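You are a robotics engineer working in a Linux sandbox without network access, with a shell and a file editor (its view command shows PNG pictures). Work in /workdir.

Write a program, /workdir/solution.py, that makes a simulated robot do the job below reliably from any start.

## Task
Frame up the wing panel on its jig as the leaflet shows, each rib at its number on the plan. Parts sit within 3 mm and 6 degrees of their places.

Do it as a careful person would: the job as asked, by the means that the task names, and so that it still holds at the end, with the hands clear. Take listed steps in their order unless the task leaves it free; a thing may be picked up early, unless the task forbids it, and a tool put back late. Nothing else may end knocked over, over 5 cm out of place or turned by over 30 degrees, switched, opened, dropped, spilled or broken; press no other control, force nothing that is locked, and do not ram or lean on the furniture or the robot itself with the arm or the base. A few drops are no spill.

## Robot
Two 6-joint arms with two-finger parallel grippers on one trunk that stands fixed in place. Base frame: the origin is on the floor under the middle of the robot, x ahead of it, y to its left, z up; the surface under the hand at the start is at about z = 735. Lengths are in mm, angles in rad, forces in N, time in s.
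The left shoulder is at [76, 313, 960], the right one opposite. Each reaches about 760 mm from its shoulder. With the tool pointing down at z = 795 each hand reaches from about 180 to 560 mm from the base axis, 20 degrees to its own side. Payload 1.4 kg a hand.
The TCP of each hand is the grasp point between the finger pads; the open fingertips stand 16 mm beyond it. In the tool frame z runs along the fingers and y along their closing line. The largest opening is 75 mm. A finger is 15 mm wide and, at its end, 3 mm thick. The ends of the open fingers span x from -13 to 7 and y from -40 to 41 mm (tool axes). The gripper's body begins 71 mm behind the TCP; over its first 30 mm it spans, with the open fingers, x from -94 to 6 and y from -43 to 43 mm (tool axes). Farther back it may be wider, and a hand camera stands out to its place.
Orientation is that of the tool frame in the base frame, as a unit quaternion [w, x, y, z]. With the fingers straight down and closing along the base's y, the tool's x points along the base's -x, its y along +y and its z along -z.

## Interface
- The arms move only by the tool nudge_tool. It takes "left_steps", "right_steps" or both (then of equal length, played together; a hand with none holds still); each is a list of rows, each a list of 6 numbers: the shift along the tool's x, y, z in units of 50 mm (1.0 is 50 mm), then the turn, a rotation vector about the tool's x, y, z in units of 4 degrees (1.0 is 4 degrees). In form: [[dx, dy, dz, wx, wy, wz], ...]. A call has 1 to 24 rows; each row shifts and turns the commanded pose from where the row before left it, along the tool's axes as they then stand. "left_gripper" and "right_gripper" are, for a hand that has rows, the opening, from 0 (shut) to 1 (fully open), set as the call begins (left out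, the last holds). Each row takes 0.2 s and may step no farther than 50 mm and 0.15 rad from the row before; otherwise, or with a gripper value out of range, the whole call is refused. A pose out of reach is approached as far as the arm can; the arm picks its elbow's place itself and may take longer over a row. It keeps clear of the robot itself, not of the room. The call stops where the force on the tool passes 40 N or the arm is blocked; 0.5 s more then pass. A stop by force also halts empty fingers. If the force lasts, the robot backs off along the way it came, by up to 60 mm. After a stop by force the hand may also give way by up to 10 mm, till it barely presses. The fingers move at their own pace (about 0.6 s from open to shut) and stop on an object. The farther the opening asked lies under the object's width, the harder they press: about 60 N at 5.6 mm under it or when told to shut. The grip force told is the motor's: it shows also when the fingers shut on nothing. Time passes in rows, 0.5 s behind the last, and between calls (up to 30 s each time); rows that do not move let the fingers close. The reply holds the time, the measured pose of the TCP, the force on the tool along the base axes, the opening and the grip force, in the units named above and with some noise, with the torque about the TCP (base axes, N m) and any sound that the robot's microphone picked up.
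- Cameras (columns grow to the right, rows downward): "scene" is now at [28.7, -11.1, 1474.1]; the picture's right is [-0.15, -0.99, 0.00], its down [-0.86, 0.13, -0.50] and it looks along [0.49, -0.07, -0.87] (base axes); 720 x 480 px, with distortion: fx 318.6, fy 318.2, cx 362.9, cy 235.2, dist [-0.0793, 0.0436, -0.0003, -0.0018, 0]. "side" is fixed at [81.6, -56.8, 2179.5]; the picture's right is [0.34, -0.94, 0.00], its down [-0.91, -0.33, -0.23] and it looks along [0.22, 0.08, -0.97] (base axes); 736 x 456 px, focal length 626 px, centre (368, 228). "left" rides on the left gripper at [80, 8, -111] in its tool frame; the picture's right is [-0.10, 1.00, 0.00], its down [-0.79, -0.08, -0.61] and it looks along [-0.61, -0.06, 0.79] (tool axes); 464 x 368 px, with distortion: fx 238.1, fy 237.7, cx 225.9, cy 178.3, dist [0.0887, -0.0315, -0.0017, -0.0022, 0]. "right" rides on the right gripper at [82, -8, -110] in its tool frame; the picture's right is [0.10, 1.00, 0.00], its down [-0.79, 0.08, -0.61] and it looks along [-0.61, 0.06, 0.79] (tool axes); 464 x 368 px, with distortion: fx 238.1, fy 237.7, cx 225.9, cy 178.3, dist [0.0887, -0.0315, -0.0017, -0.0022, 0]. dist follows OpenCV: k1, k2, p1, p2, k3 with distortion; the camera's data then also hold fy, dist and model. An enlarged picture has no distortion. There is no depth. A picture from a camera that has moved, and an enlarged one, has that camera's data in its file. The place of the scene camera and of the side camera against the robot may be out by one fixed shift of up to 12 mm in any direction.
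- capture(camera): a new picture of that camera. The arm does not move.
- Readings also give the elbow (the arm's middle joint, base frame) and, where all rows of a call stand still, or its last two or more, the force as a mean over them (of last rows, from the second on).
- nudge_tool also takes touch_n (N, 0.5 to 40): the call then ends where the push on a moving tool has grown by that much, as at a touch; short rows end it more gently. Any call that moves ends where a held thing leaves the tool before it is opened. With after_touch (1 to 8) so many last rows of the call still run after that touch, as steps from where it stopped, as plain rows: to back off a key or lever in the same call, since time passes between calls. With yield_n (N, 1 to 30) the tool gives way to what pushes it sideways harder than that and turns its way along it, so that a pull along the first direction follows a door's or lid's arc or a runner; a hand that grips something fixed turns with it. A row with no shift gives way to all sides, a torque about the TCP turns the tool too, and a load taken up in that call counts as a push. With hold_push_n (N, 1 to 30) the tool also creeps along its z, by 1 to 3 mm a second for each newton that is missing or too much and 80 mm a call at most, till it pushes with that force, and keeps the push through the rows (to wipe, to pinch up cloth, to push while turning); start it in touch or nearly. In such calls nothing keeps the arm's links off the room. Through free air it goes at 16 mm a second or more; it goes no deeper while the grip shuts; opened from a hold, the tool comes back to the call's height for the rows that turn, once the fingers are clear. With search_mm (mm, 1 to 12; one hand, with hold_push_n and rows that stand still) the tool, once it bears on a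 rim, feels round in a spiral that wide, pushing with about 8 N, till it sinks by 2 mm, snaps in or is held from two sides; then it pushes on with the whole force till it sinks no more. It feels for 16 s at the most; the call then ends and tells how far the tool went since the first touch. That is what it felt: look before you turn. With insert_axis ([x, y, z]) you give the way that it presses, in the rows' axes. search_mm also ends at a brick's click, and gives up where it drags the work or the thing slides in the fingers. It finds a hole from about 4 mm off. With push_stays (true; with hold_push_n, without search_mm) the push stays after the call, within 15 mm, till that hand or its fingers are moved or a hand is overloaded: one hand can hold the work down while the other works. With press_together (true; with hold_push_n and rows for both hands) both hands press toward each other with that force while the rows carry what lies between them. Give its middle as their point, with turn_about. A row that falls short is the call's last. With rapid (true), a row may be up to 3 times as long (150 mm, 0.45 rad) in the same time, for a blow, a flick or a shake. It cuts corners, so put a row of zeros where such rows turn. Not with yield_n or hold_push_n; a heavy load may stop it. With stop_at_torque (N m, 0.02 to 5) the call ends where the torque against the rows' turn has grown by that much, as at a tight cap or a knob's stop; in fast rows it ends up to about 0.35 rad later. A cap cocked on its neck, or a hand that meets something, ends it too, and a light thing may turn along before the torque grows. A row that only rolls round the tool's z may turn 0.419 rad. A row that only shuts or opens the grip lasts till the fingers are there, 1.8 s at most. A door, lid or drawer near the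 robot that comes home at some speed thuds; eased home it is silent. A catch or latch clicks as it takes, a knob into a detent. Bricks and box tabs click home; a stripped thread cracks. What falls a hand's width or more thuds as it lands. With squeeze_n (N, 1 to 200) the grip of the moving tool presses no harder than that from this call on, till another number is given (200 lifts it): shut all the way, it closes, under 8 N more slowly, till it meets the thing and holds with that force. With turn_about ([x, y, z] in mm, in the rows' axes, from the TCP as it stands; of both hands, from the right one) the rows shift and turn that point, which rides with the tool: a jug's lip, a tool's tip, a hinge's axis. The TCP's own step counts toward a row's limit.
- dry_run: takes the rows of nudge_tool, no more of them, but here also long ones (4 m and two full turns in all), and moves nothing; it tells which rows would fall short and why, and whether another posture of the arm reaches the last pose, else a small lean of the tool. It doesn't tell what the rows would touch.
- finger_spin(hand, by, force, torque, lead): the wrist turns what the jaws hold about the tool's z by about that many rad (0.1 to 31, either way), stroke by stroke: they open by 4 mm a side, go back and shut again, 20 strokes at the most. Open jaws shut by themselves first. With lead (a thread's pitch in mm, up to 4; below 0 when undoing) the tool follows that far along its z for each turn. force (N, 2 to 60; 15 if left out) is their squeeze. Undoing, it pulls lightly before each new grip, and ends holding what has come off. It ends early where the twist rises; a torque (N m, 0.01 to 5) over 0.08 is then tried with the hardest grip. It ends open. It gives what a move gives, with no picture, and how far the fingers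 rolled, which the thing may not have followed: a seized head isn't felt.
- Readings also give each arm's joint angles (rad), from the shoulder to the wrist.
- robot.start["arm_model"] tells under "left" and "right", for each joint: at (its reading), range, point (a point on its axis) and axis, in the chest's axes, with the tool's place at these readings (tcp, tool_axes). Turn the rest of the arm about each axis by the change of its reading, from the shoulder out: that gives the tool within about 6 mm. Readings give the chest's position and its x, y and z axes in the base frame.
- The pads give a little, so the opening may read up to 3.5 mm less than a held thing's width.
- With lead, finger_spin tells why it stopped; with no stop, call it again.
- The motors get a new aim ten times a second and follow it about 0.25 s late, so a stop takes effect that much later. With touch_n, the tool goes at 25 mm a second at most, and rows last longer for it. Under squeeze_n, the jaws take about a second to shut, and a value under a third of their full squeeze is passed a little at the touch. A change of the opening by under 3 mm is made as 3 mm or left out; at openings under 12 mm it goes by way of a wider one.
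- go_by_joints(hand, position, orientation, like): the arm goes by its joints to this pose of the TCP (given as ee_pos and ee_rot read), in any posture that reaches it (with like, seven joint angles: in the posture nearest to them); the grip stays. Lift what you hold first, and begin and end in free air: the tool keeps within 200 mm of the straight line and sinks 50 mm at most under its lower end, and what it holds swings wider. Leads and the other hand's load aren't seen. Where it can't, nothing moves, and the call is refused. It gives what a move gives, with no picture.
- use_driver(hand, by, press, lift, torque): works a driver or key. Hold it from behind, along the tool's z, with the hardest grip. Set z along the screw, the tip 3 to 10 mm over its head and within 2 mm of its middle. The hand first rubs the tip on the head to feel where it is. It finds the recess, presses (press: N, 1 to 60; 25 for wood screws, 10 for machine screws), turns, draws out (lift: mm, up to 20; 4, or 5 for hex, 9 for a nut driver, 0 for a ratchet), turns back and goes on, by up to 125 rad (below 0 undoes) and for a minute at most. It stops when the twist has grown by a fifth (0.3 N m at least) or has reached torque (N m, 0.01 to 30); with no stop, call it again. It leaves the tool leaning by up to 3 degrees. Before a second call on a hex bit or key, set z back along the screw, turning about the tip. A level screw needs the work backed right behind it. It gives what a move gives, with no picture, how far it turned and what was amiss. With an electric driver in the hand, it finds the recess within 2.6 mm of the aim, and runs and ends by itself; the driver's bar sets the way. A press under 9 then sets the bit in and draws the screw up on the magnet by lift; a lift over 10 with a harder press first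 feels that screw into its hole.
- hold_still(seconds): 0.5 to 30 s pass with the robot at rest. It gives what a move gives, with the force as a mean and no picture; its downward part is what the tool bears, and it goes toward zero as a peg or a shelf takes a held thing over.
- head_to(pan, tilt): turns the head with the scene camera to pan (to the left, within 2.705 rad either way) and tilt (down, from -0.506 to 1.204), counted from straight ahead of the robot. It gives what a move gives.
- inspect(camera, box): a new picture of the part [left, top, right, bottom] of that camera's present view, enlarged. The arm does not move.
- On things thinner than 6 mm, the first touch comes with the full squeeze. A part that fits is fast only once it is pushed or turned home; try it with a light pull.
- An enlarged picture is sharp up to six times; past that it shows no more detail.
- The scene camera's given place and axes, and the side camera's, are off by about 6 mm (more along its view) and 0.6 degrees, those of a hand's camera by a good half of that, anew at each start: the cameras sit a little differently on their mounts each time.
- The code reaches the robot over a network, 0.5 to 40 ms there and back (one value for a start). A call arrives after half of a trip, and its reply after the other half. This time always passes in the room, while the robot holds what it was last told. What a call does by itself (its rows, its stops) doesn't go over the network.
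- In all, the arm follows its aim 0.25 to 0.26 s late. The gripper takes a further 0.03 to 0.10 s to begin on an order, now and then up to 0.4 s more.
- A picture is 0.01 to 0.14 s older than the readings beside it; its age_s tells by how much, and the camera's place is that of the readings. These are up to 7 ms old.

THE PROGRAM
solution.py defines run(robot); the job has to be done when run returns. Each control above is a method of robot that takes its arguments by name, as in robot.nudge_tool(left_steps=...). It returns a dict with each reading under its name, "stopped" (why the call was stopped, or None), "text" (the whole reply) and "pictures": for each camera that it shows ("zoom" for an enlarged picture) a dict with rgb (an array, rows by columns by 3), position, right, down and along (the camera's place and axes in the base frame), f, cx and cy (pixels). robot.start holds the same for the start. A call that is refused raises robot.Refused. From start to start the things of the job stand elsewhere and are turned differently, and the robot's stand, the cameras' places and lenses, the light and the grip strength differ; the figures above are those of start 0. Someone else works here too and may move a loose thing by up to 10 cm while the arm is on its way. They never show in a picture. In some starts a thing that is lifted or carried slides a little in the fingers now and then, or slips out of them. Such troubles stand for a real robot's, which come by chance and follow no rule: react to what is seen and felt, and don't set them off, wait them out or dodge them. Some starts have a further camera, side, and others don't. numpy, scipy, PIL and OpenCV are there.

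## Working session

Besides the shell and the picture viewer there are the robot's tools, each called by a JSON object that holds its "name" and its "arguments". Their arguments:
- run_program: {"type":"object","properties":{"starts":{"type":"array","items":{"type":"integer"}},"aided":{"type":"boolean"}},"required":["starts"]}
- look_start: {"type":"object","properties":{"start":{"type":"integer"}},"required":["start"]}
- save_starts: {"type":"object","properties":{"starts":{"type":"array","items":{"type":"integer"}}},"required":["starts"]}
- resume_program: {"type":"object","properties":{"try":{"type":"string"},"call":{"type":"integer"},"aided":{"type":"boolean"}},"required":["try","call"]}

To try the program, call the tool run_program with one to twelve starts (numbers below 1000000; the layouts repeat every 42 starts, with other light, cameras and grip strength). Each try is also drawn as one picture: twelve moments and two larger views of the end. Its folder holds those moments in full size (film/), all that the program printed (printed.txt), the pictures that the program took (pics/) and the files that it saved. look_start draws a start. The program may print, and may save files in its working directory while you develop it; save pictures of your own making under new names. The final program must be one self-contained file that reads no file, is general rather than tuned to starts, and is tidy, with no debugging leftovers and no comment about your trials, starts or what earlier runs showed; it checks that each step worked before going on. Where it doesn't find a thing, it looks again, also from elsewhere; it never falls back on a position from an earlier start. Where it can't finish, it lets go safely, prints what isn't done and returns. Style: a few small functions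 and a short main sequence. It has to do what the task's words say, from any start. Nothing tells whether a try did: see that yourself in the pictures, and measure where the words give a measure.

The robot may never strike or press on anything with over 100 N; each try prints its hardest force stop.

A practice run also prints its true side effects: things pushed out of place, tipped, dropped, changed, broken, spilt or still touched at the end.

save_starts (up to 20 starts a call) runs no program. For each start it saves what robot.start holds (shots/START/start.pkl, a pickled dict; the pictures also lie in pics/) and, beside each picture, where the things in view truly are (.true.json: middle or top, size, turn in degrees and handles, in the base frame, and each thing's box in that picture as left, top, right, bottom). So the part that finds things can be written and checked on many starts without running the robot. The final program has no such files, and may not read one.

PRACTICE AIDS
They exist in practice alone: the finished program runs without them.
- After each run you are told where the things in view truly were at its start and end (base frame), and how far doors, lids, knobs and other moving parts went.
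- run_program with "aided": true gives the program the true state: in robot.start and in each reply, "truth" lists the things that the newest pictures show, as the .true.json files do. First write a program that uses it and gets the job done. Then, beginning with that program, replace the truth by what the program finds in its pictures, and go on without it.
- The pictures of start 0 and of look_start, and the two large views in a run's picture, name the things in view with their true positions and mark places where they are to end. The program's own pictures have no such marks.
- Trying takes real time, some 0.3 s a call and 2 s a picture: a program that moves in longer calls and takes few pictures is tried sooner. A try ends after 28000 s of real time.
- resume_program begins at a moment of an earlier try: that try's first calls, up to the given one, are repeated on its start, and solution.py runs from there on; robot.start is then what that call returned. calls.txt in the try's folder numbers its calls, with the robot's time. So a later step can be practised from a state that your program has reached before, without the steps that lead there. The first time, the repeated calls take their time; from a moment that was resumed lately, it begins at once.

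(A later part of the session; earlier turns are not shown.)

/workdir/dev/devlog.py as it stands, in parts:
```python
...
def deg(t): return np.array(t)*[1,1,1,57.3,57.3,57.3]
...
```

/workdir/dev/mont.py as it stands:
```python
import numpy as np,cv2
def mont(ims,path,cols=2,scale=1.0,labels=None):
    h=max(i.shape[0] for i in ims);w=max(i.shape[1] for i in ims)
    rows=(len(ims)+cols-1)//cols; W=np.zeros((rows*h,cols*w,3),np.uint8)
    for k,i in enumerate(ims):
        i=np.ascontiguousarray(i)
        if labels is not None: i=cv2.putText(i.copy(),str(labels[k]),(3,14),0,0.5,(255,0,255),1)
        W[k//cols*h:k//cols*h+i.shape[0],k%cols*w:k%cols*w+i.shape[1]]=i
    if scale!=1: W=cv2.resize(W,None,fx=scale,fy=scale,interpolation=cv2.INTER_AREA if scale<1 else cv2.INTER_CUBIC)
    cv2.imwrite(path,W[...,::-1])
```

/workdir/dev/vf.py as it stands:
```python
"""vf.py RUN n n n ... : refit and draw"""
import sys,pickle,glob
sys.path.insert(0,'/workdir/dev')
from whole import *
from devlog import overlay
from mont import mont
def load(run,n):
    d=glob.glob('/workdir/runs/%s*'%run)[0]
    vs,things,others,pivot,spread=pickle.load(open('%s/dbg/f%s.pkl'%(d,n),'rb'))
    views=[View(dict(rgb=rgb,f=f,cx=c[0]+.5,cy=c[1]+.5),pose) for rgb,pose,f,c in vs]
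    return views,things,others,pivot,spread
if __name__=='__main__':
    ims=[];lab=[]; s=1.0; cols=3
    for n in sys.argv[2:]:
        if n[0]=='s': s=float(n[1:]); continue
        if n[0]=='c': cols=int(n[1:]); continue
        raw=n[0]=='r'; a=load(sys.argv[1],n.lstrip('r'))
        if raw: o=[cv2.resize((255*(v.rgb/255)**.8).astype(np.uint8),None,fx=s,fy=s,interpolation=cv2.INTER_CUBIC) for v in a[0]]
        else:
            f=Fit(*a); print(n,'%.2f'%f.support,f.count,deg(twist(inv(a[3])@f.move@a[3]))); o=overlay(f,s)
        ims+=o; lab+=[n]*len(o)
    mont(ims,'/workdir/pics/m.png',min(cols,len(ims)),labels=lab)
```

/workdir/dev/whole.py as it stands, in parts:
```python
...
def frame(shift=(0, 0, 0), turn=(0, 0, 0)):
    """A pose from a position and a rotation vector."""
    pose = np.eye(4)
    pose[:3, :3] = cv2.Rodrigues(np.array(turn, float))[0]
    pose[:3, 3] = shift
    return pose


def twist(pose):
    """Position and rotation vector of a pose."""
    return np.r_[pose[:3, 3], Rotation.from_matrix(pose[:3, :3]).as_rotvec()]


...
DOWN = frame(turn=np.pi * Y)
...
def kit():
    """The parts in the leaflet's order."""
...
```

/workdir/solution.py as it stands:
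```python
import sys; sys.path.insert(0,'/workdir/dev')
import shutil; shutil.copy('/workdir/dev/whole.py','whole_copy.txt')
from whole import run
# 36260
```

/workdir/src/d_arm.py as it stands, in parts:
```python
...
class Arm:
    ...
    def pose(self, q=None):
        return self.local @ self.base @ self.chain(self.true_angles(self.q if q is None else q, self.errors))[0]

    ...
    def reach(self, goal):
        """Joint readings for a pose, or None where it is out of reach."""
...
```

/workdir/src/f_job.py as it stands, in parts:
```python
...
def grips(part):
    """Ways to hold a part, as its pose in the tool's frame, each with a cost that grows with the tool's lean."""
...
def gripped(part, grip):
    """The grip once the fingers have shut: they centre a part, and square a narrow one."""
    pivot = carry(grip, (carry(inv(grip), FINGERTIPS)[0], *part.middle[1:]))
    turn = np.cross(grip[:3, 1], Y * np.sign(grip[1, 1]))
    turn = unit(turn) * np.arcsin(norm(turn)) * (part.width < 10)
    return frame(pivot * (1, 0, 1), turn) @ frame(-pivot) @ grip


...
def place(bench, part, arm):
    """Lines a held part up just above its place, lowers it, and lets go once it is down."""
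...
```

```bash
cd /workdir; cat src/e_bench.py
```

```text
from d_arm import *
# ---------------------------------------------------------------- the kit and the bench

CALIBRATION_POSES = [((-20, 100, 130), 0, 0, 0), ((-20, 120, 60), -70, 15, 0), ((0, 150, 60), 10, 25, 0),
                     ((-50, 40, 70), -20, 0, 15), ((10, 10, 60), -45, 25, -15), ((-40, 150, 70), 40, -10, 0),
                     ((-60, 60, 50), -100, 10, 0)]


class Part:
    """A part that is long along its own x and is taken by its two sides.

    place: where it belongs. grasp: where the fingertips go, in its own frame. entry: how far above its place
    it first meets something. floor: how low the fingertips may go there. pose: where it was last seen.
    """

    def __init__(self, name, shape, place, grasp, entry, floor=0.0):
        self.name, self.shape, self.place, self.grasp = name, shape, place, np.array(grasp, float)
        self.entry, self.floor, self.pose, self.done = entry, floor, None, False
        low, high = shape.corners.min(0), shape.corners.max(0)
        (self.length, self.width, self.height), self.middle = high - low, (low + high) / 2
        self.foot = shape.corners[shape.corners[:, 2] < 0.1]
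        self.long = self.length > 300

    def off(self, pose, goal):
        """The largest distance of its foot from the goal: sideways, and in height."""
        error = carry(pose, self.foot) - carry(goal, self.foot)
        return np.abs(error[:, :2]).max(), np.abs(error[:, 2]).max()

    def stretch(self, pose, start, end):
        """Its corners, with the ends cut off at these places along it."""
        return carry(pose, np.clip(self.shape.corners, (start, -np.inf, -np.inf), (end, np.inf, np.inf)))


def kit():
    """The parts in the leaflet's order."""
    def spanwise(x, y, yaw, z=0.0, slope=0.0):
        return frame((x, y, z), yaw * DEG * Z) @ frame(turn=slope * Y)

    return [
        Part("leading edge", strip_shape(192.2, 4.5, 0.049, (9.3, 17.45), (6.7, 12.6)),
             spanwise(leading(6) - 4.5, 5.8, -87.18), (0, 0, 3), 12.4),
        Part("trailing edge", strip_shape(193.06, 10.94, -0.105, (7.15, 2), (7.15, 2)),
             spanwise(trailing(6) + 11, 5.8, -96.03), (0, 0, -2), 12.4),
        Part("spar web", web_shape(), spanwise(SPAR_X, 9.9, -90), (-14, 0, 4), 12.4),
        *(Part(f"rib W{k + 1}", rib_shape(k), frame((SPAR_X, station(k), 0)), (14, 0, rib_height(k) - 9), web_height(station(k)))
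          for k in range(9)),
        Part("top spar", Shape().plate(box(-3, 3, 0, 6, 0.75), 0, -186, 186, ORANGE),
             spanwise(SPAR_X, 11.7, -90, web_height(11.7), 0.0202), (-21, 0, 0.5), 6),
        Part("tip block", tip_shape(), frame((-17.93, -173.05, 0)), (0, -23.5, 7.5), 17.5, floor=17)]


def mat_outline(view):
    """The outline in the picture of the largest green surface."""
    toned = tones(cv2.blur(view.rgb, (3, 3)))
    green = (toned[..., 2] > 0.22) & (toned[..., 2] + toned[..., 1] > 0.05)
    green = cv2.morphologyEx(green.astype(np.uint8), cv2.MORPH_OPEN, np.ones((3, 3), np.uint8))
    joined = cv2.morphologyEx(green, cv2.MORPH_CLOSE, np.ones((15, 15), np.uint8))
    hulls = [cv2.convexHull(c)[:, 0] for c in cv2.findContours(joined, cv2.RETR_EXTERNAL, cv2.CHAIN_APPROX_SIMPLE)[0]]
    if not hulls or max(map(cv2.contourArea, hulls)) < 0.05 * green.size:
        raise Trouble("the green mat is not in view")
    return max(hulls, key=cv2.contourArea)


def mat_shape(view):
    outline = cv2.approxPolyDP(mat_outline(view), 2, True)[:, 0]
    return Shape().plate(view.on_plane(outline, MAT_Z)[:, :2], 2, MAT_Z - 2, MAT_Z - 0.5, MAT)


def patches(view):
    """Outlines of the bright things that lie on the mat, the largest first."""
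    mat = cv2.erode(cv2.fillPoly(np.zeros(view.size[::-1], np.uint8), [mat_outline(view)], 1), np.ones((3, 3), np.uint8)) > 0
    toned = tones(view.rgb)
    light, warm, green = np.moveaxis(toned - np.median(toned[mat & (toned[..., 2] > 0.22)], 0), -1, 0)
    bright = mat & (green < -0.22) & (warm + np.maximum(light, 0) > 0.56)
    outlines = cv2.findContours(bright.astype(np.uint8), cv2.RETR_EXTERNAL, cv2.CHAIN_APPROX_NONE)[0]
    return sorted((o[:, 0].astype(np.float32) for o in outlines if len(o) > 50), key=cv2.contourArea, reverse=True)


def lie(view, outline, height):
    """The length of an outline on the plane at this height, and its two poses there."""
    middle, sides, turn = cv2.minAreaRect(view.on_plane(outline, height)[:, :2].astype(np.float32))
    turn += 90 * (sides[1] > sides[0])
    return max(sides), [frame((*middle, height), (turn + flip) * DEG * Z) for flip in (0, 180)]


class Bench:
    """What is known of the jig, the parts and the two arms, in the jig's frame."""

    def __init__(self, robot):
        self.robot, self.jig, self.parts = robot, jig_shape(), kit()
        self.arms = [Arm(robot, side) for side in ("left", "right")]
        self.eye, self.known = frame(-JIG_TOP * Z), False    # eye: what corrects the head camera's told pose
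        self.head, self.mat, self.lane = np.eye(4), None, None
        for arm in self.arms:
            arm.base = self.eye

    def other(self, arm):
        return self.arms[arm is self.arms[0]]

    def built(self, but=None):
        """The jig and the parts that are in place."""
        return [(self.jig, np.eye(4))] + [(p.shape, p.pose) for p in self.parts if p.done and p is not but]

    def loose(self, but=None):
        return [(p.shape, p.pose) for p in self.parts if not p.done and p.pose is not None and p is not but]

    def backdrop(self):
        """The mat and the hands."""
        return [(self.mat, np.eye(4))] + [arm.body() for arm in self.arms]

    def head_view(self, points=None):
        picture = enlarged(self.robot, "scene", self.eye @ self.head, points)
        self.head = camera_pose(picture)
        return View(picture, self.eye @ self.head)

    def survey(self):
        """Finds the jig and the loose parts with the head's camera."""
        for arm in self.arms:
            arm.park()
        for part in self.parts:
            part.pose = part.pose if part.done else None
        whole = self.head_view()
        view = self.head_view(padded(whole.on_plane(mat_outline(whole), MAT_Z), 20))
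        outlines = patches(view)
        if not outlines:
            raise Trouble("nothing is seen on the mat")
        self.mat = mat_shape(view)
        self.find_jig(view, outlines[0])
        view.pose = self.eye @ self.head
        self.mat = mat_shape(view)
        self.find_parts(view, outlines[1:])

    def find_jig(self, overview, outline):
        view = self.head_view(padded(overview.on_plane(outline, 0), 15))
        spread = [6, 6, 0.01, 0.01, 0.01, 1.5] if self.known else [6, 6, 12, 1, 1, 1.5]
        guesses = [pose @ frame(turn=np.pi / 2 * Z) for pose in lie(overview, outline, 0)[1]]
        fits = [Fit([view], [(s, guess @ p) for s, p in self.built()], [(self.mat, frame(-30 * Z))], guess, spread) for guess in guesses]
        fit, guess = max(zip(fits, guesses), key=lambda pair: pair[0].support)
        note('jig', [f.support for f in fits], twist(fit.move @ guess), fit=fit)  #DEV
        if fit.support < 0.4:
            raise Trouble("the jig is not found")
        change = inv(fit.move @ guess)
        level = frame(turn=np.arctan2(change[1, 0], change[0, 0]) * Z)
        level[:3, 3] = carry(change, view.pose[:3, 3]) - carry(level, view.pose[:3, 3])
        self.eye, self.known = change @ self.eye, True
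        for arm in self.arms:
            arm.base = level @ arm.base

    def find_parts(self, overview, outlines):
        """Tries each loose part on each outline of about its length, and pairs them off by how well they fit."""
        low, high = self.mat.corners.min(0), self.mat.corners.max(0)
        tiles = [self.head_view(padded(low + (high - low) * (x, y, 1), 130))
                 for x in (0.25, 0.8) for y in (0.125, 0.375, 0.625, 0.875)]
        wanted, others = [p for p in self.parts if not p.done], self.built() + self.backdrop()
        support, poses = np.zeros((len(wanted), len(outlines))), {}
        for (i, part), (j, outline) in itertools.product(enumerate(wanted), enumerate(outlines)):
            for rest in (MAT_Z, RAIL_Z)[:1 + part.long]:
                length, guesses = lie(overview, outline, rest + part.height / 2)
                for guess in guesses if -9 < length - part.length < 18 else []:
                    pose = guess @ frame(-part.middle)
                    fit = Fit(tiles, [(part.shape, pose)], others, guess, [4, 4, 0.7, 0.2, 0.2, 400 / part.length])
                    if fit.support > support[i, j]:
                        support[i, j], poses[i, j] = fit.support, fit.move @ pose
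        note('parts\n', support)  #DEV
        for i, j in zip(*linear_sum_assignment(-support)):
            if support[i, j] > 0.45:
                wanted[i].pose = poses[i, j]
                note(wanted[i].name, support[i, j], deg(twist(poses[i, j])))  #DEV

    def register(self, arm, view, things, others, shift, turn):
        """Corrects a hand's view, and that hand's pose, by things whose places are known."""
        fit = Fit([view], things, others + self.backdrop(), view.pose, [shift] * 3 + [turn] * 3)
        note('   register', fit.support, fit.count, deg(twist(inv(view.pose) @ inv(fit.move) @ view.pose)), fit=fit)  #DEV
        if fit.support < 0.35:
            raise Trouble(f"the {arm.side} hand does not see what it should")
        view.pose, arm.local = inv(fit.move) @ view.pose, inv(fit.move) @ arm.local

    def calibrate(self, arm):
        """Learns where the fingertips and the hand's camera truly are, from views of the jig."""
        sightings, base = [], arm.base
        for (x, y, z), yaw, pitch, roll in CALIBRATION_POSES:
            goal = tool_pose((x, arm.sign * y, z), arm.sign * yaw, pitch, arm.sign * roll)
            if arm.reach(goal) is None:
                continue
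            arm.go(goal, opening=FULL_OPENING)
            arm.settle(goal)
            if not sightings:
                arm.find_fingertips(self.built() + [(self.mat, np.eye(4))])
                mount = arm.mount
            view = arm.look()
            self.register(arm, view, self.built(), [], *((12, 3) if len(sightings) < 2 else (4, 1)))
            sightings.append((arm.q, view.pose))
            arm.calibrate(sightings, base, mount)
        arm.park()

    def locate(self, part, arm):
        """Measures a loose part from the hand above it."""
        view = arm.look()
        self.register(arm, view, self.built() + self.loose(), [], 3, 0.6)
        pivot = part.pose @ frame(part.grasp)
        fit = Fit([view], [(part.shape, part.pose)], self.built() + self.loose(part) + self.backdrop(), pivot, [2, 2, 0.3, 0.2, 0.1, 1])
        note('  locate', fit.support, fit.count, deg(twist(inv(pivot) @ fit.move @ pivot)), 'doubt', deg(fit.doubt), fit=fit)  #DEV
        if fit.support < 0.45:
            raise Trouble(f"the {part.name} is not where it was")
        part.pose = fit.move @ part.pose

    def close_up(self, hand, part, pose, start, end):
        """A hand's view of a stretch of a part and of its place."""
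        view = hand.look(padded(np.r_[part.stretch(pose, start, end), part.stretch(part.place, start, end)], 20))
        self.register(hand, view, self.built(), self.loose(part) + [(part.shape, pose)], 2.5, 0.5)
        return view

    def sight(self, part, arm, viewpoints, spread):
        """Measures a part over the jig from the hand that brought it, and from the other one at its viewpoints."""
        pose, helper = arm.pose() @ arm.grip if arm.held else part.pose, self.other(arm)
        tips, camera = carry(inv(pose), [arm.pose()[:3, 3], (arm.pose() @ arm.mount)[:3, 3]])[:, 0]
        views = [self.close_up(arm, part, pose, *sorted((tips, camera)))]
        pose = arm.pose() @ arm.grip if arm.held else pose
        for viewpoint in sorted(viewpoints, key=lambda viewpoint: norm(viewpoint - helper.pose())):
            if norm(viewpoint - helper.pose()) > 15:
                helper.travel(viewpoint, opening=FULL_OPENING)
                arm.read(helper.reply)
            along = np.clip(carry(inv(pose), viewpoint[:3, 3])[0], -130, 130) if part.long else part.middle[0]
            views.append(self.close_up(helper, part, pose, along - 80, along + 80))
            if arm.held:    # the holding arm creeps meanwhile
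                views[-1].pose = pose @ inv(arm.pose() @ arm.grip) @ views[-1].pose
        pivot = pose @ frame((tips, *part.middle[1:]))
        fit = Fit(views, [(part.shape, pose)], self.built() + self.loose(part) + self.backdrop(), pivot, spread)
        note('  sight', part.name, fit.support, fit.count, 'moved', deg(twist(inv(pivot) @ fit.move @ pivot)), 'doubt', deg(fit.doubt), fit=fit)  #DEV
        if fit.support < 0.4:
            raise Trouble(f"the {part.name} is not where it should be")
        part.pose = fit.move @ pose
        if arm.held:
            arm.grip = arm.grip @ inv(pose) @ part.pose
        note('  at', deg(gap(part.place, part.pose)), truth=True)  #DEV
```

```bash
cd /workdir; cat src/f_job.py; cat dev/mk.sh; cat dev/devlog.py; cat dev/t13.py
```

```text
from e_bench import *
# ---------------------------------------------------------------- picking and placing

OPEN_BY = 20.0      # how much wider than a part the fingers open


def grips(part):
    """Ways to hold a part, as its pose in the tool's frame, each with a cost that grows with the tool's lean."""
    shifts, rolls = ((0, 45, -45, 90, -90), range(-36, 37, 6)) if part.long else ((0,), range(-10, 11, 5))
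    ways = [(abs(shift) / 4 + (pitch - 5) / 2 + 3 * abs(roll),
             inv(tool_pose(part.grasp + shift * X, yaw, pitch, roll) @ frame(-FINGERTIPS)))
            for shift, yaw, pitch, roll in itertools.product(shifts, (0, 180), (5, 15, 25, 33), rolls)]
    return sorted(ways, key=lambda way: way[0])


def can_hold(arm, grip, pose):
    """Whether the arm reaches a part at this pose with some room to spare, and can lift it."""
    tool = pose @ inv(grip)
    outward = unit((tool[:3, 3] - carry(arm.base, arm.points[0])) * (1, 1, 0))
    return all(arm.reach(frame(6 * outward + up * Z) @ tool) is not None for up in (30, 0))


def gripped(part, grip):
    """The grip once the fingers have shut: they centre a part, and square a narrow one."""
    pivot = carry(grip, (carry(inv(grip), FINGERTIPS)[0], *part.middle[1:]))
    turn = np.cross(grip[:3, 1], Y * np.sign(grip[1, 1]))
    turn = unit(turn) * np.arcsin(norm(turn)) * (part.width < 10)
    return frame(pivot * (1, 0, 1), turn) @ frame(-pivot) @ grip


def best_move(arms, part, start, goal):
    """The cheapest (cost, arm, grip) that takes a part from one pose to another; the cost is infinite if none does."""
    for cost, grip in grips(part):
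        for arm in arms:
            if can_hold(arm, grip, start) and can_hold(arm, gripped(part, grip), goal):
                return cost, arm, grip
    return np.inf, None, None


def plan(bench, part):
    """The arm, grip and goal of a part's next move: to its place, or to a stand from where it can be taken there."""
    arms = sorted(bench.arms, key=lambda arm: -arm.sign * carry(inv(arm.base), part.place[:3, 3])[1])
    cost, arm, grip = best_move(arms, part, part.pose, part.place)
    best = cost, arm, grip, part.place
    if cost > 30 and not part.long and bench.lane is not None:
        for along, turn in itertools.product((0, -50, 50), (0, np.pi)):
            stand = bench.lane @ frame(along * X, turn * Z) @ frame(-part.middle * (1, 1, 0))
            cost, arm, grip = best_move(arms, part, part.pose, stand)
            if cost + 30 < best[0]:
                cost += 30 + best_move(arms, part, stand, part.place)[0]
                best = min(best, (cost, arm, grip, stand), key=lambda move: move[0])
    if best[1] is None:
        raise Trouble(f"the {part.name} is out of reach")
    note('plan', part.name, best[0], best[1].side, deg(twist(inv(best[2]) @ DOWN)), deg(twist(best[3])))  #DEV
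    return best[1:]


def pick(bench, part, arm, grip):
    """Looks at a part from just above it, takes it and lifts it."""
    def above(height):
        return frame(height * Z) @ part.pose @ inv(grip)

    clear = part.height - part.grasp[2] + 12
    arm.travel(above(clear), opening=part.width + OPEN_BY)
    arm.settle(above(clear))
    bench.locate(part, arm)
    arm.go(above(8), step=8)
    arm.settle(above(0), 1.3)
    arm.fingers(0)
    note('  closed', arm.width, arm.reply[arm.side + '_finger_force'], deg(twist(inv(grip) @ inv(arm.pose()) @ part.pose)))  #DEV
    if not part.width - 3.8 < arm.width < part.width + 7:
        raise Trouble(f"the {part.name} is not between the fingers")
    part.home = part.pose
    arm.held, arm.grip = part, gripped(part, inv(arm.pose()) @ part.pose)
    arm.go(frame(25 * Z) @ arm.pose(), step=5)


def let_go(arm, part):
    arm.fingers(part.width + OPEN_BY)
    arm.held = None
    arm.go(frame(25 * Z) @ arm.pose(), step=6)


def set_down(bench, part, arm, stand):
    """Stands a held part on the mat."""
    hover = frame(8 * Z) @ stand @ inv(arm.grip)
    arm.travel(frame(10 * Z) @ hover)
    arm.settle(hover, tolerance=2)
    arm.lower(hover, 10)
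    part.pose = stand
    let_go(arm, part)


def viewpoint(helper, taken, points, yaws, backs):
    """A pose from which the free hand's camera sees one of these points, well clear of the room taken by the other hand."""
    for point, back, pitch, yaw in itertools.product(points, backs, (25, 32), yaws):
        goal = tool_pose((*point[:2], 70), -helper.sign * yaw)
        goal = tool_pose(carry(goal, back * X), -helper.sign * yaw, pitch)
        room = carry(goal, hand_shape(FULL_OPENING).corners)
        if (helper.sign * room[:, 1]).min() > (helper.sign * taken[:, 1]).max() + 35 and helper.reach(goal) is not None:
            return goal
    raise Trouble(f"the {helper.side} hand cannot see the jig")


def viewpoints(helper, part, grip):
    """Where the free hand looks at a part's place from: its side, and for a long one also its end."""
    taken = carry(part.place @ inv(grip), hand_shape(part.width + OPEN_BY).corners)
    if not part.long:
        return [viewpoint(helper, taken, [carry(part.place, part.grasp)], (80, 60), range(150, 331, 20))]
    points = [carry(part.place, -helper.sign * out * X) for out in (160, 190, 220, 250)]
    return [viewpoint(helper, taken, points, (15, 35), (40, 70, 100)), viewpoint(helper, taken, points, (90, 75, 60), (40, 70))]


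def place(bench, part, arm):
    """Lines a held part up just above its place, lowers it, and lets go once it is down."""
    def above(height):
        return frame(height * Z) @ part.place @ inv(arm.grip)

    hover, posts = part.entry + 2.5, viewpoints(bench.other(arm), part, arm.grip)
    arm.travel(above(hover + 12))
    for attempt in range(6):
        arm.settle(above(hover + (4 if attempt else 10)), 2.5)
        bench.sight(part, arm, posts, [3, 1, 3, 6 if part.long else 2, 2, 1] if not attempt else [1, 1, 1, 2, 1, 0.5])
        arm.settle(above(hover), 0.6)
        tips = carry(above(0), fingertip_shape(arm.width).corners)[:, 2].min()
        rest = max(part.floor - tips, 0)
        arm.lower(above(hover), hover - rest + (1 if part.floor else 4))
        bench.sight(part, arm, posts, [1.5, 1, 2, 1.5, 1.5, 0.5])
        aside, height = part.off(part.pose, frame(rest * Z) @ part.place)
        note('  down off', aside, height, 'rest', rest)  #DEV
        if aside < (1.3 if rest > 5 else 2.5) and height < 3.5:
            break
        arm.go(frame(hover * Z) @ arm.pose(), step=5)
    else:
        raise Trouble(f"the {part.name} does not go in")
    let_go(arm, part)
    bench.sight(part, arm, posts, [1, 1, 1 + rest, 1.5, 1, 0.5])
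    aside, height = part.off(part.pose, part.place)
    part.done = aside < 2.5 and height < 2.5
    note('PLACED', part.name, part.done, aside, height)  #DEV


def move(bench, part):
    """Takes a part to its place, or to a stand on the way there."""
    if part.pose is None:
        bench.survey()
    if part.pose is None:
        raise Trouble(f"the {part.name} is not found")
    arm, grip, goal = plan(bench, part)
    bench.other(arm).park(400, 130)
    if part.name == "spar web" and bench.lane is None:
        bench.lane = part.pose
    arm.local = np.eye(4)
    pick(bench, part, arm, grip)
    if goal is part.place:
        place(bench, part, arm)
    else:
        set_down(bench, part, arm, goal)


def recover(bench, part):
    """Empties the hands after a step that did not work."""
    for arm in bench.arms:
        if arm.held and arm.width > 0.3:
            set_down(bench, part, arm, part.home)
        elif arm.width < 1 or arm.held:
            let_go(arm, part)
    part.pose = None


def build(bench, part):
    """Tries till a part is in its place."""
    for _ in range(6):
        try:
            move(bench, part)
        except Trouble as trouble:
            print(f"{part.name}: {trouble}")
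            recover(bench, part)
        if part.done:
            return
    raise Trouble(f"the {part.name} is not in its place")


def run(robot):
    robot = spy(robot)  #DEV
    bench = Bench(robot)
    robot.head_to(pan=0.0, tilt=1.05)
    bench.survey()
    for arm in bench.arms:
        bench.calibrate(arm)
    finish(bench)


def finish(bench):
    for part in bench.parts:
        if not part.done:
            checkpoint(bench, part.name)  #DEV
            build(bench, part)
    for arm in bench.arms:
        arm.park()
#!/bin/bash
# makes solution.py one file from src/, with the log lines kept (dev) or dropped (final)
cd /workdir
python3 - "$@" <<'P'
import sys,glob,re
mode=sys.argv[1] if len(sys.argv)>1 else 'dev'
out=''
for f in sorted(glob.glob('src/[a-z]_*.py')):
    for l in open(f):
        if re.match(r'from [a-z]_\w+ import \*',l): continue
        if '#DEV' in l and mode=='final': continue
        out+=l
if mode!='final': out="import sys; sys.path.insert(0,'/workdir/dev')\n"+out
if mode=='resume': out+="\n\ndef run(robot):\n    finish(resume(robot,'/workdir/runs/%s/dbg/%s.pkl'))\n"%(sys.argv[2],sys.argv[3])
if mode=='extra': out+='\n\n'+open(sys.argv[2]).read()
if mode=='final': open('solution.py','w').write(out)
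else:
    open('dev/whole.py','w').write(out)
    open('solution.py','w').write("import sys; sys.path.insert(0,'/workdir/dev')\nimport shutil; shutil.copy('/workdir/dev/whole.py','whole_copy.txt')\nfrom whole import run\n# %d\n"%(hash(out)%100000))
P
import numpy as np, cv2, os, pickle, time
np.set_printoptions(precision=2,suppress=True,linewidth=220)
N=[0]; T0=time.time(); SAVE=[True]
def deg(t): return np.array(t)*[1,1,1,57.3,57.3,57.3]
def overlay(fit,s=1.5,gamma=.8):
    out=[];k=0
    for v,r in getattr(fit,'used',[]):
        im=cv2.resize((255*(v.rgb/255)**gamma).astype(np.uint8),None,fx=s,fy=s,interpolation=cv2.INTER_CUBIC)
        for p,b,w in zip(v.project(r[:,:3]),fit.belief[k:k+len(r)],r[:,6]):
            cv2.circle(im,tuple(np.round(((p+.5)*s-.5)*16).astype(int)),12,((0,160,0) if w>.5 else (0,200,255)) if b>.5 else (255,0,0),-1,cv2.LINE_AA,4)
        k+=len(r); out.append(im)
    return out
CUR=[None]; SEEN={}
def note(*a,fit=None,truth=False):
    tag=''
    if truth and CUR[0] in SEEN and 'wing jig' in SEEN: tag='true '+str(SEEN[CUR[0]]-SEEN['wing jig']*[1,1,0,0,0]-[0,0,763,0,0])
    if fit is not None:
        N[0]+=1; tag='[f%d]'%N[0]
        if SAVE[0]:
            os.makedirs('dbg',exist_ok=True)
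            pickle.dump(getattr(fit,'args',None),open('dbg/f%d.pkl'%N[0],'wb'))
    print(*[('%.2f'%x if isinstance(x,(float,np.floating)) else np.array(x) if isinstance(x,list) else x) for x in a],tag,flush=True)
def checkpoint(bench,tag):
    r=bench.robot
    CUR[0]={'leading edge':'leading edge strip','trailing edge':'trailing edge strip','spar web':'slotted spar web','tip block':'wing tip block'}.get(tag,tag.replace('rib W','rib'))
    if not SAVE[0]: return
    os.makedirs('dbg',exist_ok=True)
    for o in [bench]+bench.arms: o.robot=None
    pickle.dump((bench,r.start),open('dbg/%s.pkl'%tag.replace(' ','_'),'wb'))
    for o in [bench]+bench.arms: o.robot=r
    print('== checkpoint',tag,'calls',r._n,'robot time',max(a.reply['time'] for a in bench.arms),'real %.0f cpu %.0f'%(time.time()-T0,time.process_time()),flush=True)
def resume(robot,path):
    bench,start=pickle.load(open(path,'rb'))
    class R:
        def __getattr__(s,k): return getattr(robot,k)
    r=R(); r.start=start; r.Refused=robot.Refused
    for o in [bench]+bench.arms: o.robot=r
    return bench
class spy:
    def __init__(s,robot,start=None):
        s._r=robot; s.start=start or robot.start; s.Refused=robot.Refused; s._seen=SEEN; s._n=0
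    def __getattr__(s,k):
        f=getattr(s._r,k)
        def call(**a):
            r=f(**a); s._n+=1
            for t in r.get('truth') or []:
                key=t['name'] if t['name']!='numbered rib' else 'rib%d'%(1+round((152-max(t['size']))/7))
                v=np.array(t['centre']+[t['yaw'],t['tilt']]); o=s._seen.get(key); s._seen[key]=v
                if o is not None:
                    d=v-o; d[3]=(d[3]+180)%360-180
                    if np.abs(d).max()>1.5 and key not in ('green project board',CUR[0]): print('        TRUTH',key,v,'change',d)
            if r.get('stopped'): print('        STOPPED',r['stopped'])
            if 'sound' in r['text'].lower() or 'heard' in r['text'].lower(): print('        SOUND',[l for l in r['text'].split('\n') if 'sound' in l.lower() or 'heard' in l.lower()])
            return r
        return call
def resume(robot,path):
    bench,start=pickle.load(open(path,'rb'))
    r=spy(robot,start)
    for o in [bench]+bench.arms: o.robot=r
    return bench
# plans and viewpoints for all layouts
from vf import *
import devlog, whole, time
bench,start=pickle.load(open('../runs/024_start0/dbg/leading_edge.pkl','rb'))
whole.note=lambda *a,**k:None
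store=[p.pose for p in bench.parts]; K=kit()
for jx,jy in [(393,-120),(393,-70),(393,80),(443,-120),(443,-70),(443,-20),(443,30),(493,-70),(493,-20),(493,30),(443,80),(493,80),(493,-120)]:
    for a in bench.arms: a.base=frame((-jx,-jy,-763)); a.errors*=0; a.local=np.eye(4)
    out=[]; bench.lane=store[2]; t=time.time()
    for p,s in zip(K,store):
        p.pose=s; txt=''
        try:
            for k in range(3):
                arm,grip,goal=plan(bench,p)
                tp=twist(inv(grip)@DOWN); fd=inv(grip)[:3,2]
                txt+='%s%d/%d'%(arm.side[0],np.degrees(np.arcsin(abs(fd[0]))).round(),np.degrees(np.arctan2(abs(fd[1]),-fd[2])).round())
                if goal is p.place: viewpoints(bench.other(arm),p,gripped(p,grip)); break
                p.pose=goal; txt+='>'
        except Trouble as e: txt+='!'+str(e)[-14:]
        out.append(txt)
    print(jx,jy,' '.join(out),'%.0fs'%(time.time()-t),flush=True)
```

```bash
cd /workdir; dev/mk.sh; cd dev; python3 t13.py; nproc; ls; ls ../runs
```

```text
393 -120 r33/0 r5/0 l5/0 r5/0 l5/0 r5/0 l5/0 r5/0 l25/0 r5/0 l5/0>r5/0 l5/0>r5/0 r5/0 r5/0 3s
393 -70 r33/6 r15/0 l5/0 r15/0 l5/0 r5/0 l5/0 r5/0 l15/0 r5/0 l5/0>r5/0 l5/0>r5/0 r5/12!ot see the jig r5/0 7s
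393 80 l25/6 l5/0 l5/0 r5/0>l5/0 l5/0 r5/0>l5/0 l5/0 r5/0 l5/0 r5/0 l5/0 l5/0 l5/0 r5/0 3s
443 -120 r5/18 r25/6 r5/0 r15/0 l5/0 r5/0 l15/0 r5/0 l5/0>r5/0 r5/0 l5/0>r5/0 l25/0>r5/0 r5/0 r5/5 7s
443 -70 r25/18 r33/6 l5/0 r25/0 l5/0 r5/0 l5/0 r5/0 l25/0 r5/0 l5/0>r5/0 l5/5>r5/0 r5/0 r5/5 6s
443 -20 r25/18 r33/6 l5/0 r5/0>l5/0 l5/0 r15/0 l5/0 r5/0 l15/0 r5/0 l33/0 l25/0>r5/0 r15/30 r5/5 13s
443 30 l33/18 l33/6 l5/0 r5/0>l5/0 l5/0 r33/0 l5/0 r5/0 l5/0 r5/0 l25/0 l25/0>r5/0 l5/0 r5/5 5s
493 -70 r25/30 r25/18 r5/0 r5/0>l5/0 l5/0 r25/0 l15/0 r5/0 l33/0 r5/0 l5/0>r5/0 !s out of reach r5/0 !s out of reach 9s
493 -20 r25/30 r33/18 l5/0 r5/0>l5/0 l5/0 r25/0 l5/0 r15/0 l25/0 r5/0 l5/0>r5/0 !s out of reach l5/6 !s out of reach 11s
493 30 l33/30 l33/18 l5/0 r5/0>l5/0 l5/0 r5/0>l5/0 l5/5 r25/0 l15/0 r5/0 l33/0 !s out of reach l5/0 !s out of reach 8s
443 80 l33/12 l25/6 l5/0 r5/0>l5/0 l5/0 r5/0>l5/0 l5/0 r25/0 l5/0 r5/0 l15/0 l25/10 l5/0 r33/0 5s
493 80 l33/24 l25/18 l5/0 r5/0>l5/0 l5/0 r5/0>l5/0 l5/5 r33/0 l5/0 r15/0 l25/0 !s out of reach l5/0 !s out of reach 12s
493 -120 r5/30 r15/18 r5/0 r25/0 l15/0 r25/0 l25/0 r5/0 l5/0>r5/0 r5/0 l5/0>r5/0 !s out of reach r5/0 !s out of reach 10s
2
__pycache__
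a1.py
a2.py
a3.py
a4.py
b_shapes_G.py
ba.py
dbg.py
devlog.py
e2.py
e3.py
e4.py
e5.py
e6.py
e7.py
e8.py
fit0.py
fit1.py
fit2.py
kin.py
lib0.py
mk.sh
mont.py
s1.py
s2.py
s3.py
s4.py
s5.py
s6.py
t1.py
t10.py
t11.py
t12.py
t13.py
t2.py
t3.py
t4.py
t5.py
t6.py
t7.py
t8.py
t9.py
vf.py
vis0.py
vv.pkl
vv2.pkl
vv3.pkl
whole.py
x0.py
x1.py
x2.py
002_start0
005_start0
006_start0
007_start0
007_start1
008_start1
009_start1
010_start0
010_start12
011_start0
011_start12
012_start0
013_start5
014_start12
014_start5
015_start0
015_start12
016_start12
017_start12
018_start12
018_start5
019_start0
020_start0
021_start0
022_start0
023_start0
024_start0
025_start0
026_start0
027_start0
```

View /workdir/start0/pics/000_scene.png

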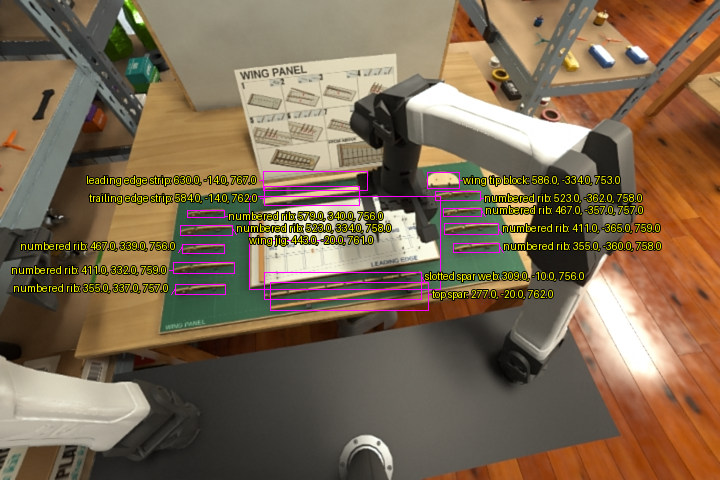

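```bash
cd /workdir/dev; cat > t14.py <<'E'
from vf import *
import devlog, whole, time
bench,start=pickle.load(open('../runs/024_start0/dbg/leading_edge.pkl','rb'))
whole.note=lambda *a,**k:None
store=[p.pose for p in bench.parts]; K=kit()
jx,jy=443,-20
for a in bench.arms: a.base=frame((-jx,-jy,-763)); a.errors*=0; a.local=np.eye(4)
p=K[12]; p.pose=store[12]; print(deg(twist(p.pose)), deg(twist(p.place)))
print(bench.arms[0].range, bench.arms[0].points)
for cost,grip in grips(p)[:12]:
    for arm in bench.arms:
        print(cost,arm.side,deg(twist(inv(grip)@DOWN)),arm.reach(p.pose@inv(grip)),arm.reach(p.place@inv(gripped(p,grip))))
E
python3 t14.py
```

```text
[-165.06   -0.3    -4.96    0.06    0.     90.04] [-34.5   11.7   15.08   0.91   0.91 -90.  ]
[[-2.53  2.97]
 [-1.49  2.01]
 [ 0.5   3.  ]
 [-1.49  1.49]
 [ 0.08  3.06]
 [-2.01  2.01]] [[  60.   299.8  919.1]
 [  75.6  312.3  960. ]
 [  94.1  327.2 1222.9]
 [ 288.6  484.  1258.2]
 [ 319.3  508.8 1184.2]
 [ 288.5  484.  1148.9]]
0.0 left [-20.9    0.    16.57   0.    -5.     0.  ] None [ 0.74  0.93  1.21  0.96  1.52 -0.83]
0.0 right [-20.9    0.    16.57   0.    -5.     0.  ] [ 0.92  0.58  1.94  0.56  1.52 -0.65] None
0.0 left [-21.1    0.    16.57   7.85  -0.   179.84] [ 1.04  0.79  1.56  0.72  1.53 -0.53] None
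0.0 right [-21.1    0.    16.57   7.85  -0.   179.84] None [ 0.77  0.97  1.12  0.97  1.49 -0.8 ]
5.0 left [-23.69   0.    16.34   0.   -15.     0.  ] None [ 0.69  0.8   1.43  0.75  1.39 -0.87]
5.0 right [-23.69   0.    16.34   0.   -15.     0.  ] [ 0.86  0.47  2.11  0.36  1.4  -0.69] None
5.0 left [-18.31  -0.    16.34  23.5   -0.   178.47] [ 1.    0.66  1.78  0.48  1.43 -0.56] None
5.0 right [-18.31  -0.    16.34  23.5   -0.   178.47] None [ 0.72  0.84  1.36  0.75  1.36 -0.83]
10.0 left [-26.4    0.    15.63   0.   -25.     0.  ] None [ 0.63  0.72  1.61  0.56  1.24 -0.9 ]
10.0 right [-26.4    0.    15.63   0.   -25.     0.  ] [ 0.8   0.4   2.26  0.16  1.27 -0.73] None
10.0 left [-15.6   -0.    15.63  38.96  -0.   175.75] [ 0.95  0.57  1.98  0.23  1.32 -0.57] None
10.0 right [-15.6   -0.    15.63  38.96  -0.   175.75] None [ 0.67  0.75  1.56  0.54  1.22 -0.85]
11.25 left [24.1   0.   16.57  0.   -5.    0.  ] None [ 0.81  1.08  0.91  1.1   1.52 -0.76]
11.25 right [24.1   0.   16.57  0.   -5.    0.  ] [ 0.99  0.69  1.74  0.64  1.52 -0.58] None
11.25 left [ 23.9    0.    16.57   7.85  -0.   179.84] [ 0.98  0.67  1.78  0.62  1.52 -0.59] None
11.25 right [ 23.9    0.    16.57   7.85  -0.   179.84] None [ 0.7   0.85  1.36  0.87  1.49 -0.87]
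11.25 left [-65.9    0.    16.57   0.    -5.     0.  ] None [ 0.67  0.81  1.42  0.87  1.52 -0.9 ]
11.25 right [-65.9    0.    16.57   0.    -5.     0.  ] [ 0.84  0.48  2.11  0.49  1.51 -0.73] None
11.25 left [-66.1    0.    16.57   7.85  -0.   179.84] [ 1.09  0.93  1.28  0.85  1.53 -0.48] None
11.25 right [-66.1    0.    16.57   7.85  -0.   179.84] None [ 0.83  1.16  0.76  1.14  1.5  -0.73]
14.0 left [-28.46   0.    14.74   0.   -33.     0.  ] None [ 0.58  0.67  1.73  0.42  1.11 -0.91]
14.0 right [-28.46   0.    14.74   0.   -33.     0.  ] [ 0.74  0.37  2.38 -0.01  1.15 -0.75] None
14.0 left [-13.54  -0.    14.74  51.13  -0.   172.6 ] [ 0.91  0.52  2.12  0.02  1.23 -0.58] None
14.0 right [-13.54  -0.    14.74  51.13  -0.   172.6 ] None [ 0.62  0.7   1.69  0.38  1.1  -0.86]
```

```bash
cd /workdir/runs; for r in 014_start5 014_start12 015_start0 015_start12 018_start5 018_start12; do echo $r; ls -l --time-style=full-iso $r | head -8; grep -h "checkpoint\|real" $r/printed.txt | tail -2; done; tail -30 025_start0/printed.txt | cut -c1-200; grep checkpoint 025_start0/printed.txt
```

```text
014_start5
total 1412
-rw-r--r-- 1 agent agent    3201 1970-01-01 00:00:00.000000000 +0000 calls.txt
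drwxr-xr-x 2 agent agent    4096 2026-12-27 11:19:25.346820677 +0000 film
-rw-r--r-- 1 agent agent 1422546 1970-01-01 00:00:00.000000000 +0000 film.png
drwxr-xr-x 2 agent agent    4096 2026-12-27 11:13:05.691819038 +0000 pics
-rw-r--r-- 1 agent agent    1292 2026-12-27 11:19:07.774819772 +0000 printed.txt
-rw-r--r-- 1 agent agent      64 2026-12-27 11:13:04.197329027 +0000 solution.py
014_start12
total 1716
-rw-r--r-- 1 agent agent    3201 1970-01-01 00:00:00.000000000 +0000 calls.txt
drwxr-xr-x 2 agent agent    4096 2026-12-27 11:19:11.694819974 +0000 film
-rw-r--r-- 1 agent agent 1733010 1970-01-01 00:00:00.000000000 +0000 film.png
drwxr-xr-x 2 agent agent    4096 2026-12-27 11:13:04.625811951 +0000 pics
-rw-r--r-- 1 agent agent    1298 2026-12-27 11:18:54.602819094 +0000 printed.txt
-rw-r--r-- 1 agent agent      64 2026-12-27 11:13:03.099497002 +0000 solution.py
015_start0
total 1172
-rw-r--r-- 1 agent agent     102 1970-01-01 00:00:00.000000000 +0000 calls.txt
drwxr-xr-x 2 agent agent    4096 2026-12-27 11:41:52.190890049 +0000 dbg
drwxr-xr-x 2 agent agent    4096 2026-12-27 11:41:59.626890432 +0000 film
-rw-r--r-- 1 agent agent 1120549 1970-01-01 00:00:00.000000000 +0000 film.png
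drwxr-xr-x 2 agent agent    4096 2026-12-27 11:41:50.698167159 +0000 pics
-rw-r--r-- 1 agent agent     949 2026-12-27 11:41:52.198890049 +0000 printed.txt
-rw-r--r-- 1 agent agent   54528 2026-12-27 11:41:37.324345386 +0000 solution.py
015_start12
total 1208
-rw-r--r-- 1 agent agent     102 1970-01-01 00:00:00.000000000 +0000 calls.txt
drwxr-xr-x 2 agent agent    4096 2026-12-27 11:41:55.422890215 +0000 dbg
drwxr-xr-x 2 agent agent    4096 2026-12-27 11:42:02.750890593 +0000 film
-rw-r--r-- 1 agent agent 1156103 1970-01-01 00:00:00.000000000 +0000 film.png
drwxr-xr-x 2 agent agent    4096 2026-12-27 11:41:53.991970023 +0000 pics
-rw-r--r-- 1 agent agent     949 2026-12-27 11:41:55.430890215 +0000 printed.txt
-rw-r--r-- 1 agent agent   54528 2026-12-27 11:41:37.727483832 +0000 solution.py
018_start5
total 1112
-rw-r--r-- 1 agent agent     235 1970-01-01 00:00:00.000000000 +0000 calls.txt
drwxr-xr-x 2 agent agent    4096 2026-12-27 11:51:08.850918720 +0000 dbg
drwxr-xr-x 2 agent agent    4096 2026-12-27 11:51:15.654919071 +0000 film
-rw-r--r-- 1 agent agent 1052488 1970-01-01 00:00:00.000000000 +0000 film.png
drwxr-xr-x 2 agent agent    4096 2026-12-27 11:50:46.328847803 +0000 pics
-rw-r--r-- 1 agent agent    5613 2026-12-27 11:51:08.862918721 +0000 printed.txt
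-rw-r--r-- 1 agent agent     145 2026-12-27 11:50:22.891242340 +0000 solution.py
== checkpoint survey robot time 7.0 real 44 cpu 27
018_start12
total 1212
-rw-r--r-- 1 agent agent     102 1970-01-01 00:00:00.000000000 +0000 calls.txt
drwxr-xr-x 2 agent agent    4096 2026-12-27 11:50:36.282917043 +0000 dbg
drwxr-xr-x 2 agent agent    4096 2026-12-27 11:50:43.318917405 +0000 film
-rw-r--r-- 1 agent agent 1157844 1970-01-01 00:00:00.000000000 +0000 film.png
drwxr-xr-x 2 agent agent    4096 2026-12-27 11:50:35.031921587 +0000 pics
-rw-r--r-- 1 agent agent     663 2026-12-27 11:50:36.294917043 +0000 printed.txt
-rw-r--r-- 1 agent agent     145 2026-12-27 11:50:21.145652464 +0000 solution.py
    ~~~~~~^^^^^^^^^^^^^^^^^^^^^^^^^^^^^^^^^^^^^^^^^^^^^^^^^^^^^^^^^^^^^^^
  File "/workdir/dev/whole.py", line 1129, in finish
    build(bench, part)
    ~~~~~^^^^^^^^^^^^^
  File "/workdir/dev/whole.py", line 1107, in build
    place(bench, part, arm)
    ~~~~~^^^^^^^^^^^^^^^^^^
  File "/workdir/dev/whole.py", line 1075, in place
    bench.sight(part, arm, posts, [3, 1, 3, 6 if part.long else 2, 2, 1] if not attempt else [1, 1, 1, 2, 1, 0.5])
    ~~~~~~~~~~~^^^^^^^^^^^^^^^^^^^^^^^^^^^^^^^^^^^^^^^^^^^^^^^^^^^^^^^^^^^^^^^^^^^^^^^^^^^^^^^^^^^^^^^^^^^^^^^^^^^
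  File "/workdir/dev/whole.py", line 945, in sight
    helper.travel(viewpoint, opening=FULL_OPENING)
    ~~~~~~~~~~~~~^^^^^^^^^^^^^^^^^^^^^^^^^^^^^^^^^
  File "/workdir/dev/whole.py", line 649, in travel
    self.go(*(frame(max(height - p[2, 3], 0) * Z) @ p for p in (start, goal)), goal, opening=opening)
    ~~~~~~~^^^^^^^^^^^^^^^^^^^^^^^^^^^^^^^^^^^^^^^^^^^^^^^^^^^^^^^^^^^^^^^^^^^^^^^^^^^^^^^^^^^^^^^^^^
  File "/workdir/dev/whole.py", line 643, in go
    self.send(commands + commands[-1:] * 2, opening)
    ~~~~~~~~~^^^^^^^^^^^^^^^^^^^^^^^^^^^^^^^^^^^^^^^
  File "/workdir/dev/whole.py", line 606, in send
    self.read(self.robot.nudge_tool(**{self.side + "_steps": rows}, **options))
              ~~~~~~~~~~~~~~~~~~~~~^^^^^^^^^^^^^^^^^^^^^^^^^^^^^^^^^^^^^^^^^^^
  File "/workdir/dev/devlog.py", line 45, in call
    r=f(**a); s._n+=1
           ~~~~~~~~~~~~^^
Refused: row 8 steps farther than a row can; nothing moved
== checkpoint leading edge calls 0 robot time 142.2 real 111 cpu 1
== checkpoint trailing edge calls 108 robot time 342.8 real 494 cpu 24
== checkpoint spar web calls 142 robot time 408.9 real 604 cpu 32
== checkpoint rib W1 calls 178 robot time 482.6 real 727 cpu 39
== checkpoint rib W2 calls 220 robot time 575.6 real 867 cpu 45
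== checkpoint rib W3 calls 248 robot time 632.7 real 971 cpu 51
== checkpoint rib W4 calls 307 robot time 748.3 real 1178 cpu 62
== checkpoint rib W5 calls 341 robot time 820.2 real 1286 cpu 68
== checkpoint rib W6 calls 371 robot time 882.4 real 1387 cpu 72
== checkpoint rib W7 calls 433 robot time 1002.8 real 1659 cpu 82
```

```bash
cd /workdir; df -h . | tail -1; du -sh runs/025_start0 runs/025_start0/*; free -g | head -2; python3 - <<'E'
import json
t=json.load(open('/workdir/shots/8/pics/000_scene.true.json')) if __import__('os').path.exists('/workdir/shots/8/pics/000_scene.true.json') else None
print(str(t)[:3000])
E
ls shots/8 shots/8/pics
```

```text
/dev/vda        252G  3.5G   78G   5% /
437M	runs/025_start0
               total        used        free      shared  buff/cache   available
Mem:               3           0           3           0           0           3
{'time_s': 0.0, 'things': [{'name': 'wing jig', 'centre': [493.0, -70.0, 761.0], 'size': [470.0, 214.0, 28.0], 'yaw': -90.0, 'tilt': 0, 'foot_top_z': [747.0, 775.0], 'box': [264, 244, 499, 342]}, {'name': 'leading edge strip', 'centre': [680.0, -64.0, 767.0], 'size': [384.0, 28.0, 17.0], 'yaw': -93.0, 'tilt': 0, 'foot_top_z': [759.0, 776.0], 'box': [290, 215, 448, 228]}, {'name': 'trailing edge strip', 'centre': [634.0, -64.0, 762.0], 'size': [384.0, 63.0, 7.0], 'yaw': -84.0, 'tilt': 0, 'foot_top_z': [759.0, 766.0], 'box': [290, 230, 453, 245]}, {'name': 'slotted spar web', 'centre': [359.0, -60.0, 756.0], 'size': [376.0, 4.0, 19.0], 'yaw': -90.0, 'tilt': 0, 'foot_top_z': [747.0, 766.0], 'box': [282, 341, 474, 355]}, {'name': 'numbered rib', 'centre': [461.0, -415.0, 759.0], 'size': [4.0, 152.0, 25.0], 'yaw': -180.0, 'tilt': 0, 'foot_top_z': [747.0, 772.0], 'box': [503, 289, 571, 298]}, {'name':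 'numbered rib', 'centre': [461.0, 282.0, 759.0], 'size': [4.0, 145.0, 24.0], 'yaw': 180.0, 'tilt': 0, 'foot_top_z': [747.0, 771.0], 'box': [177, 305, 248, 314]}, {'name': 'numbered rib', 'centre': [573.0, -412.0, 758.0], 'size': [4.0, 138.0, 23.0], 'yaw': 180.0, 'tilt': 0, 'foot_top_z': [747.0, 770.0], 'box': [491, 248, 549, 256]}, {'name': 'numbered rib', 'centre': [573.0, 284.0, 758.0], 'size': [4.0, 131.0, 22.0], 'yaw': 180.0, 'tilt': 0, 'foot_top_z': [747.0, 769.0], 'box': [191, 262, 250, 270]}, {'name': 'numbered rib', 'centre': [405.0, -410.0, 758.0], 'size': [4.0, 124.0, 21.0], 'yaw': -180.0, 'tilt': 0, 'foot_top_z': [747.0, 768.0], 'box': [514, 313, 572, 321]}, {'name': 'numbered rib', 'centre': [405.0, 287.0, 757.0], 'size': [4.0, 117.0, 20.0], 'yaw': -180.0, 'tilt': 0, 'foot_top_z': [747.0, 767.0], 'box': [175, 331, 235, 339]}, {'name': 'numbered rib', 'centre': [517.0, -407.0, 757.0], 'size': [4.0, 110.0, 19.0], 'yaw': 180.0, 'tilt': 0, 'foot_top_z': [747.0, 766.0], 'box': [502, 269, 550, 276]}, {'name': 'numbered rib', 'centre': [517.0, 289.0, 756.0], 'size': [4.0, 103.0, 18.0], 'yaw': 180.0, 'tilt': 0, 'foot_top_z': [747.0, 765.0], 'box': [189, 284, 238, 291]}, {'name': 'numbered rib', 'centre': [629.0, 290.0, 756.0], 'size': [4.0, 96.0, 17.0], 'yaw': 180.0, 'tilt': 0, 'foot_top_z': [747.0, 764.0], 'box': [201, 244, 243, 250]}, {'name': 'top spar', 'centre': [327.0, -70.0, 762.0], 'size': [372.0, 6.0, 6.0], 'yaw': -90.0, 'tilt': 0, 'foot_top_z': [759.0, 765.0], 'box': [287, 354, 483, 369]}, {'name': 'wing tip block', 'centre': [636.0, -384.0, 753.0], 'size': [47.0, 92.0, 12.0], 'yaw': -4.0, 'tilt': 0, 'foot_top_z': [747.0, 759.0], 'box': [483, 224, 523, 242]}, {'name': 'racing drone', 'centre': [458.0, 731.0, 963.0], 'size': [221.0, 223.0, 27.0], 'yaw': -2.0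, 'tilt': 0, 'foot_top_z': [950.0, 977.0]}]}
shots/8:
pics
start.pkl

shots/8/pics:
000_left.json
000_left.png
000_left.true.json
000_right.json
000_right.png
000_right.true.json
000_scene.json
000_scene.png
000_scene.true.json
000_side.json
000_side.png
000_side.true.json
```

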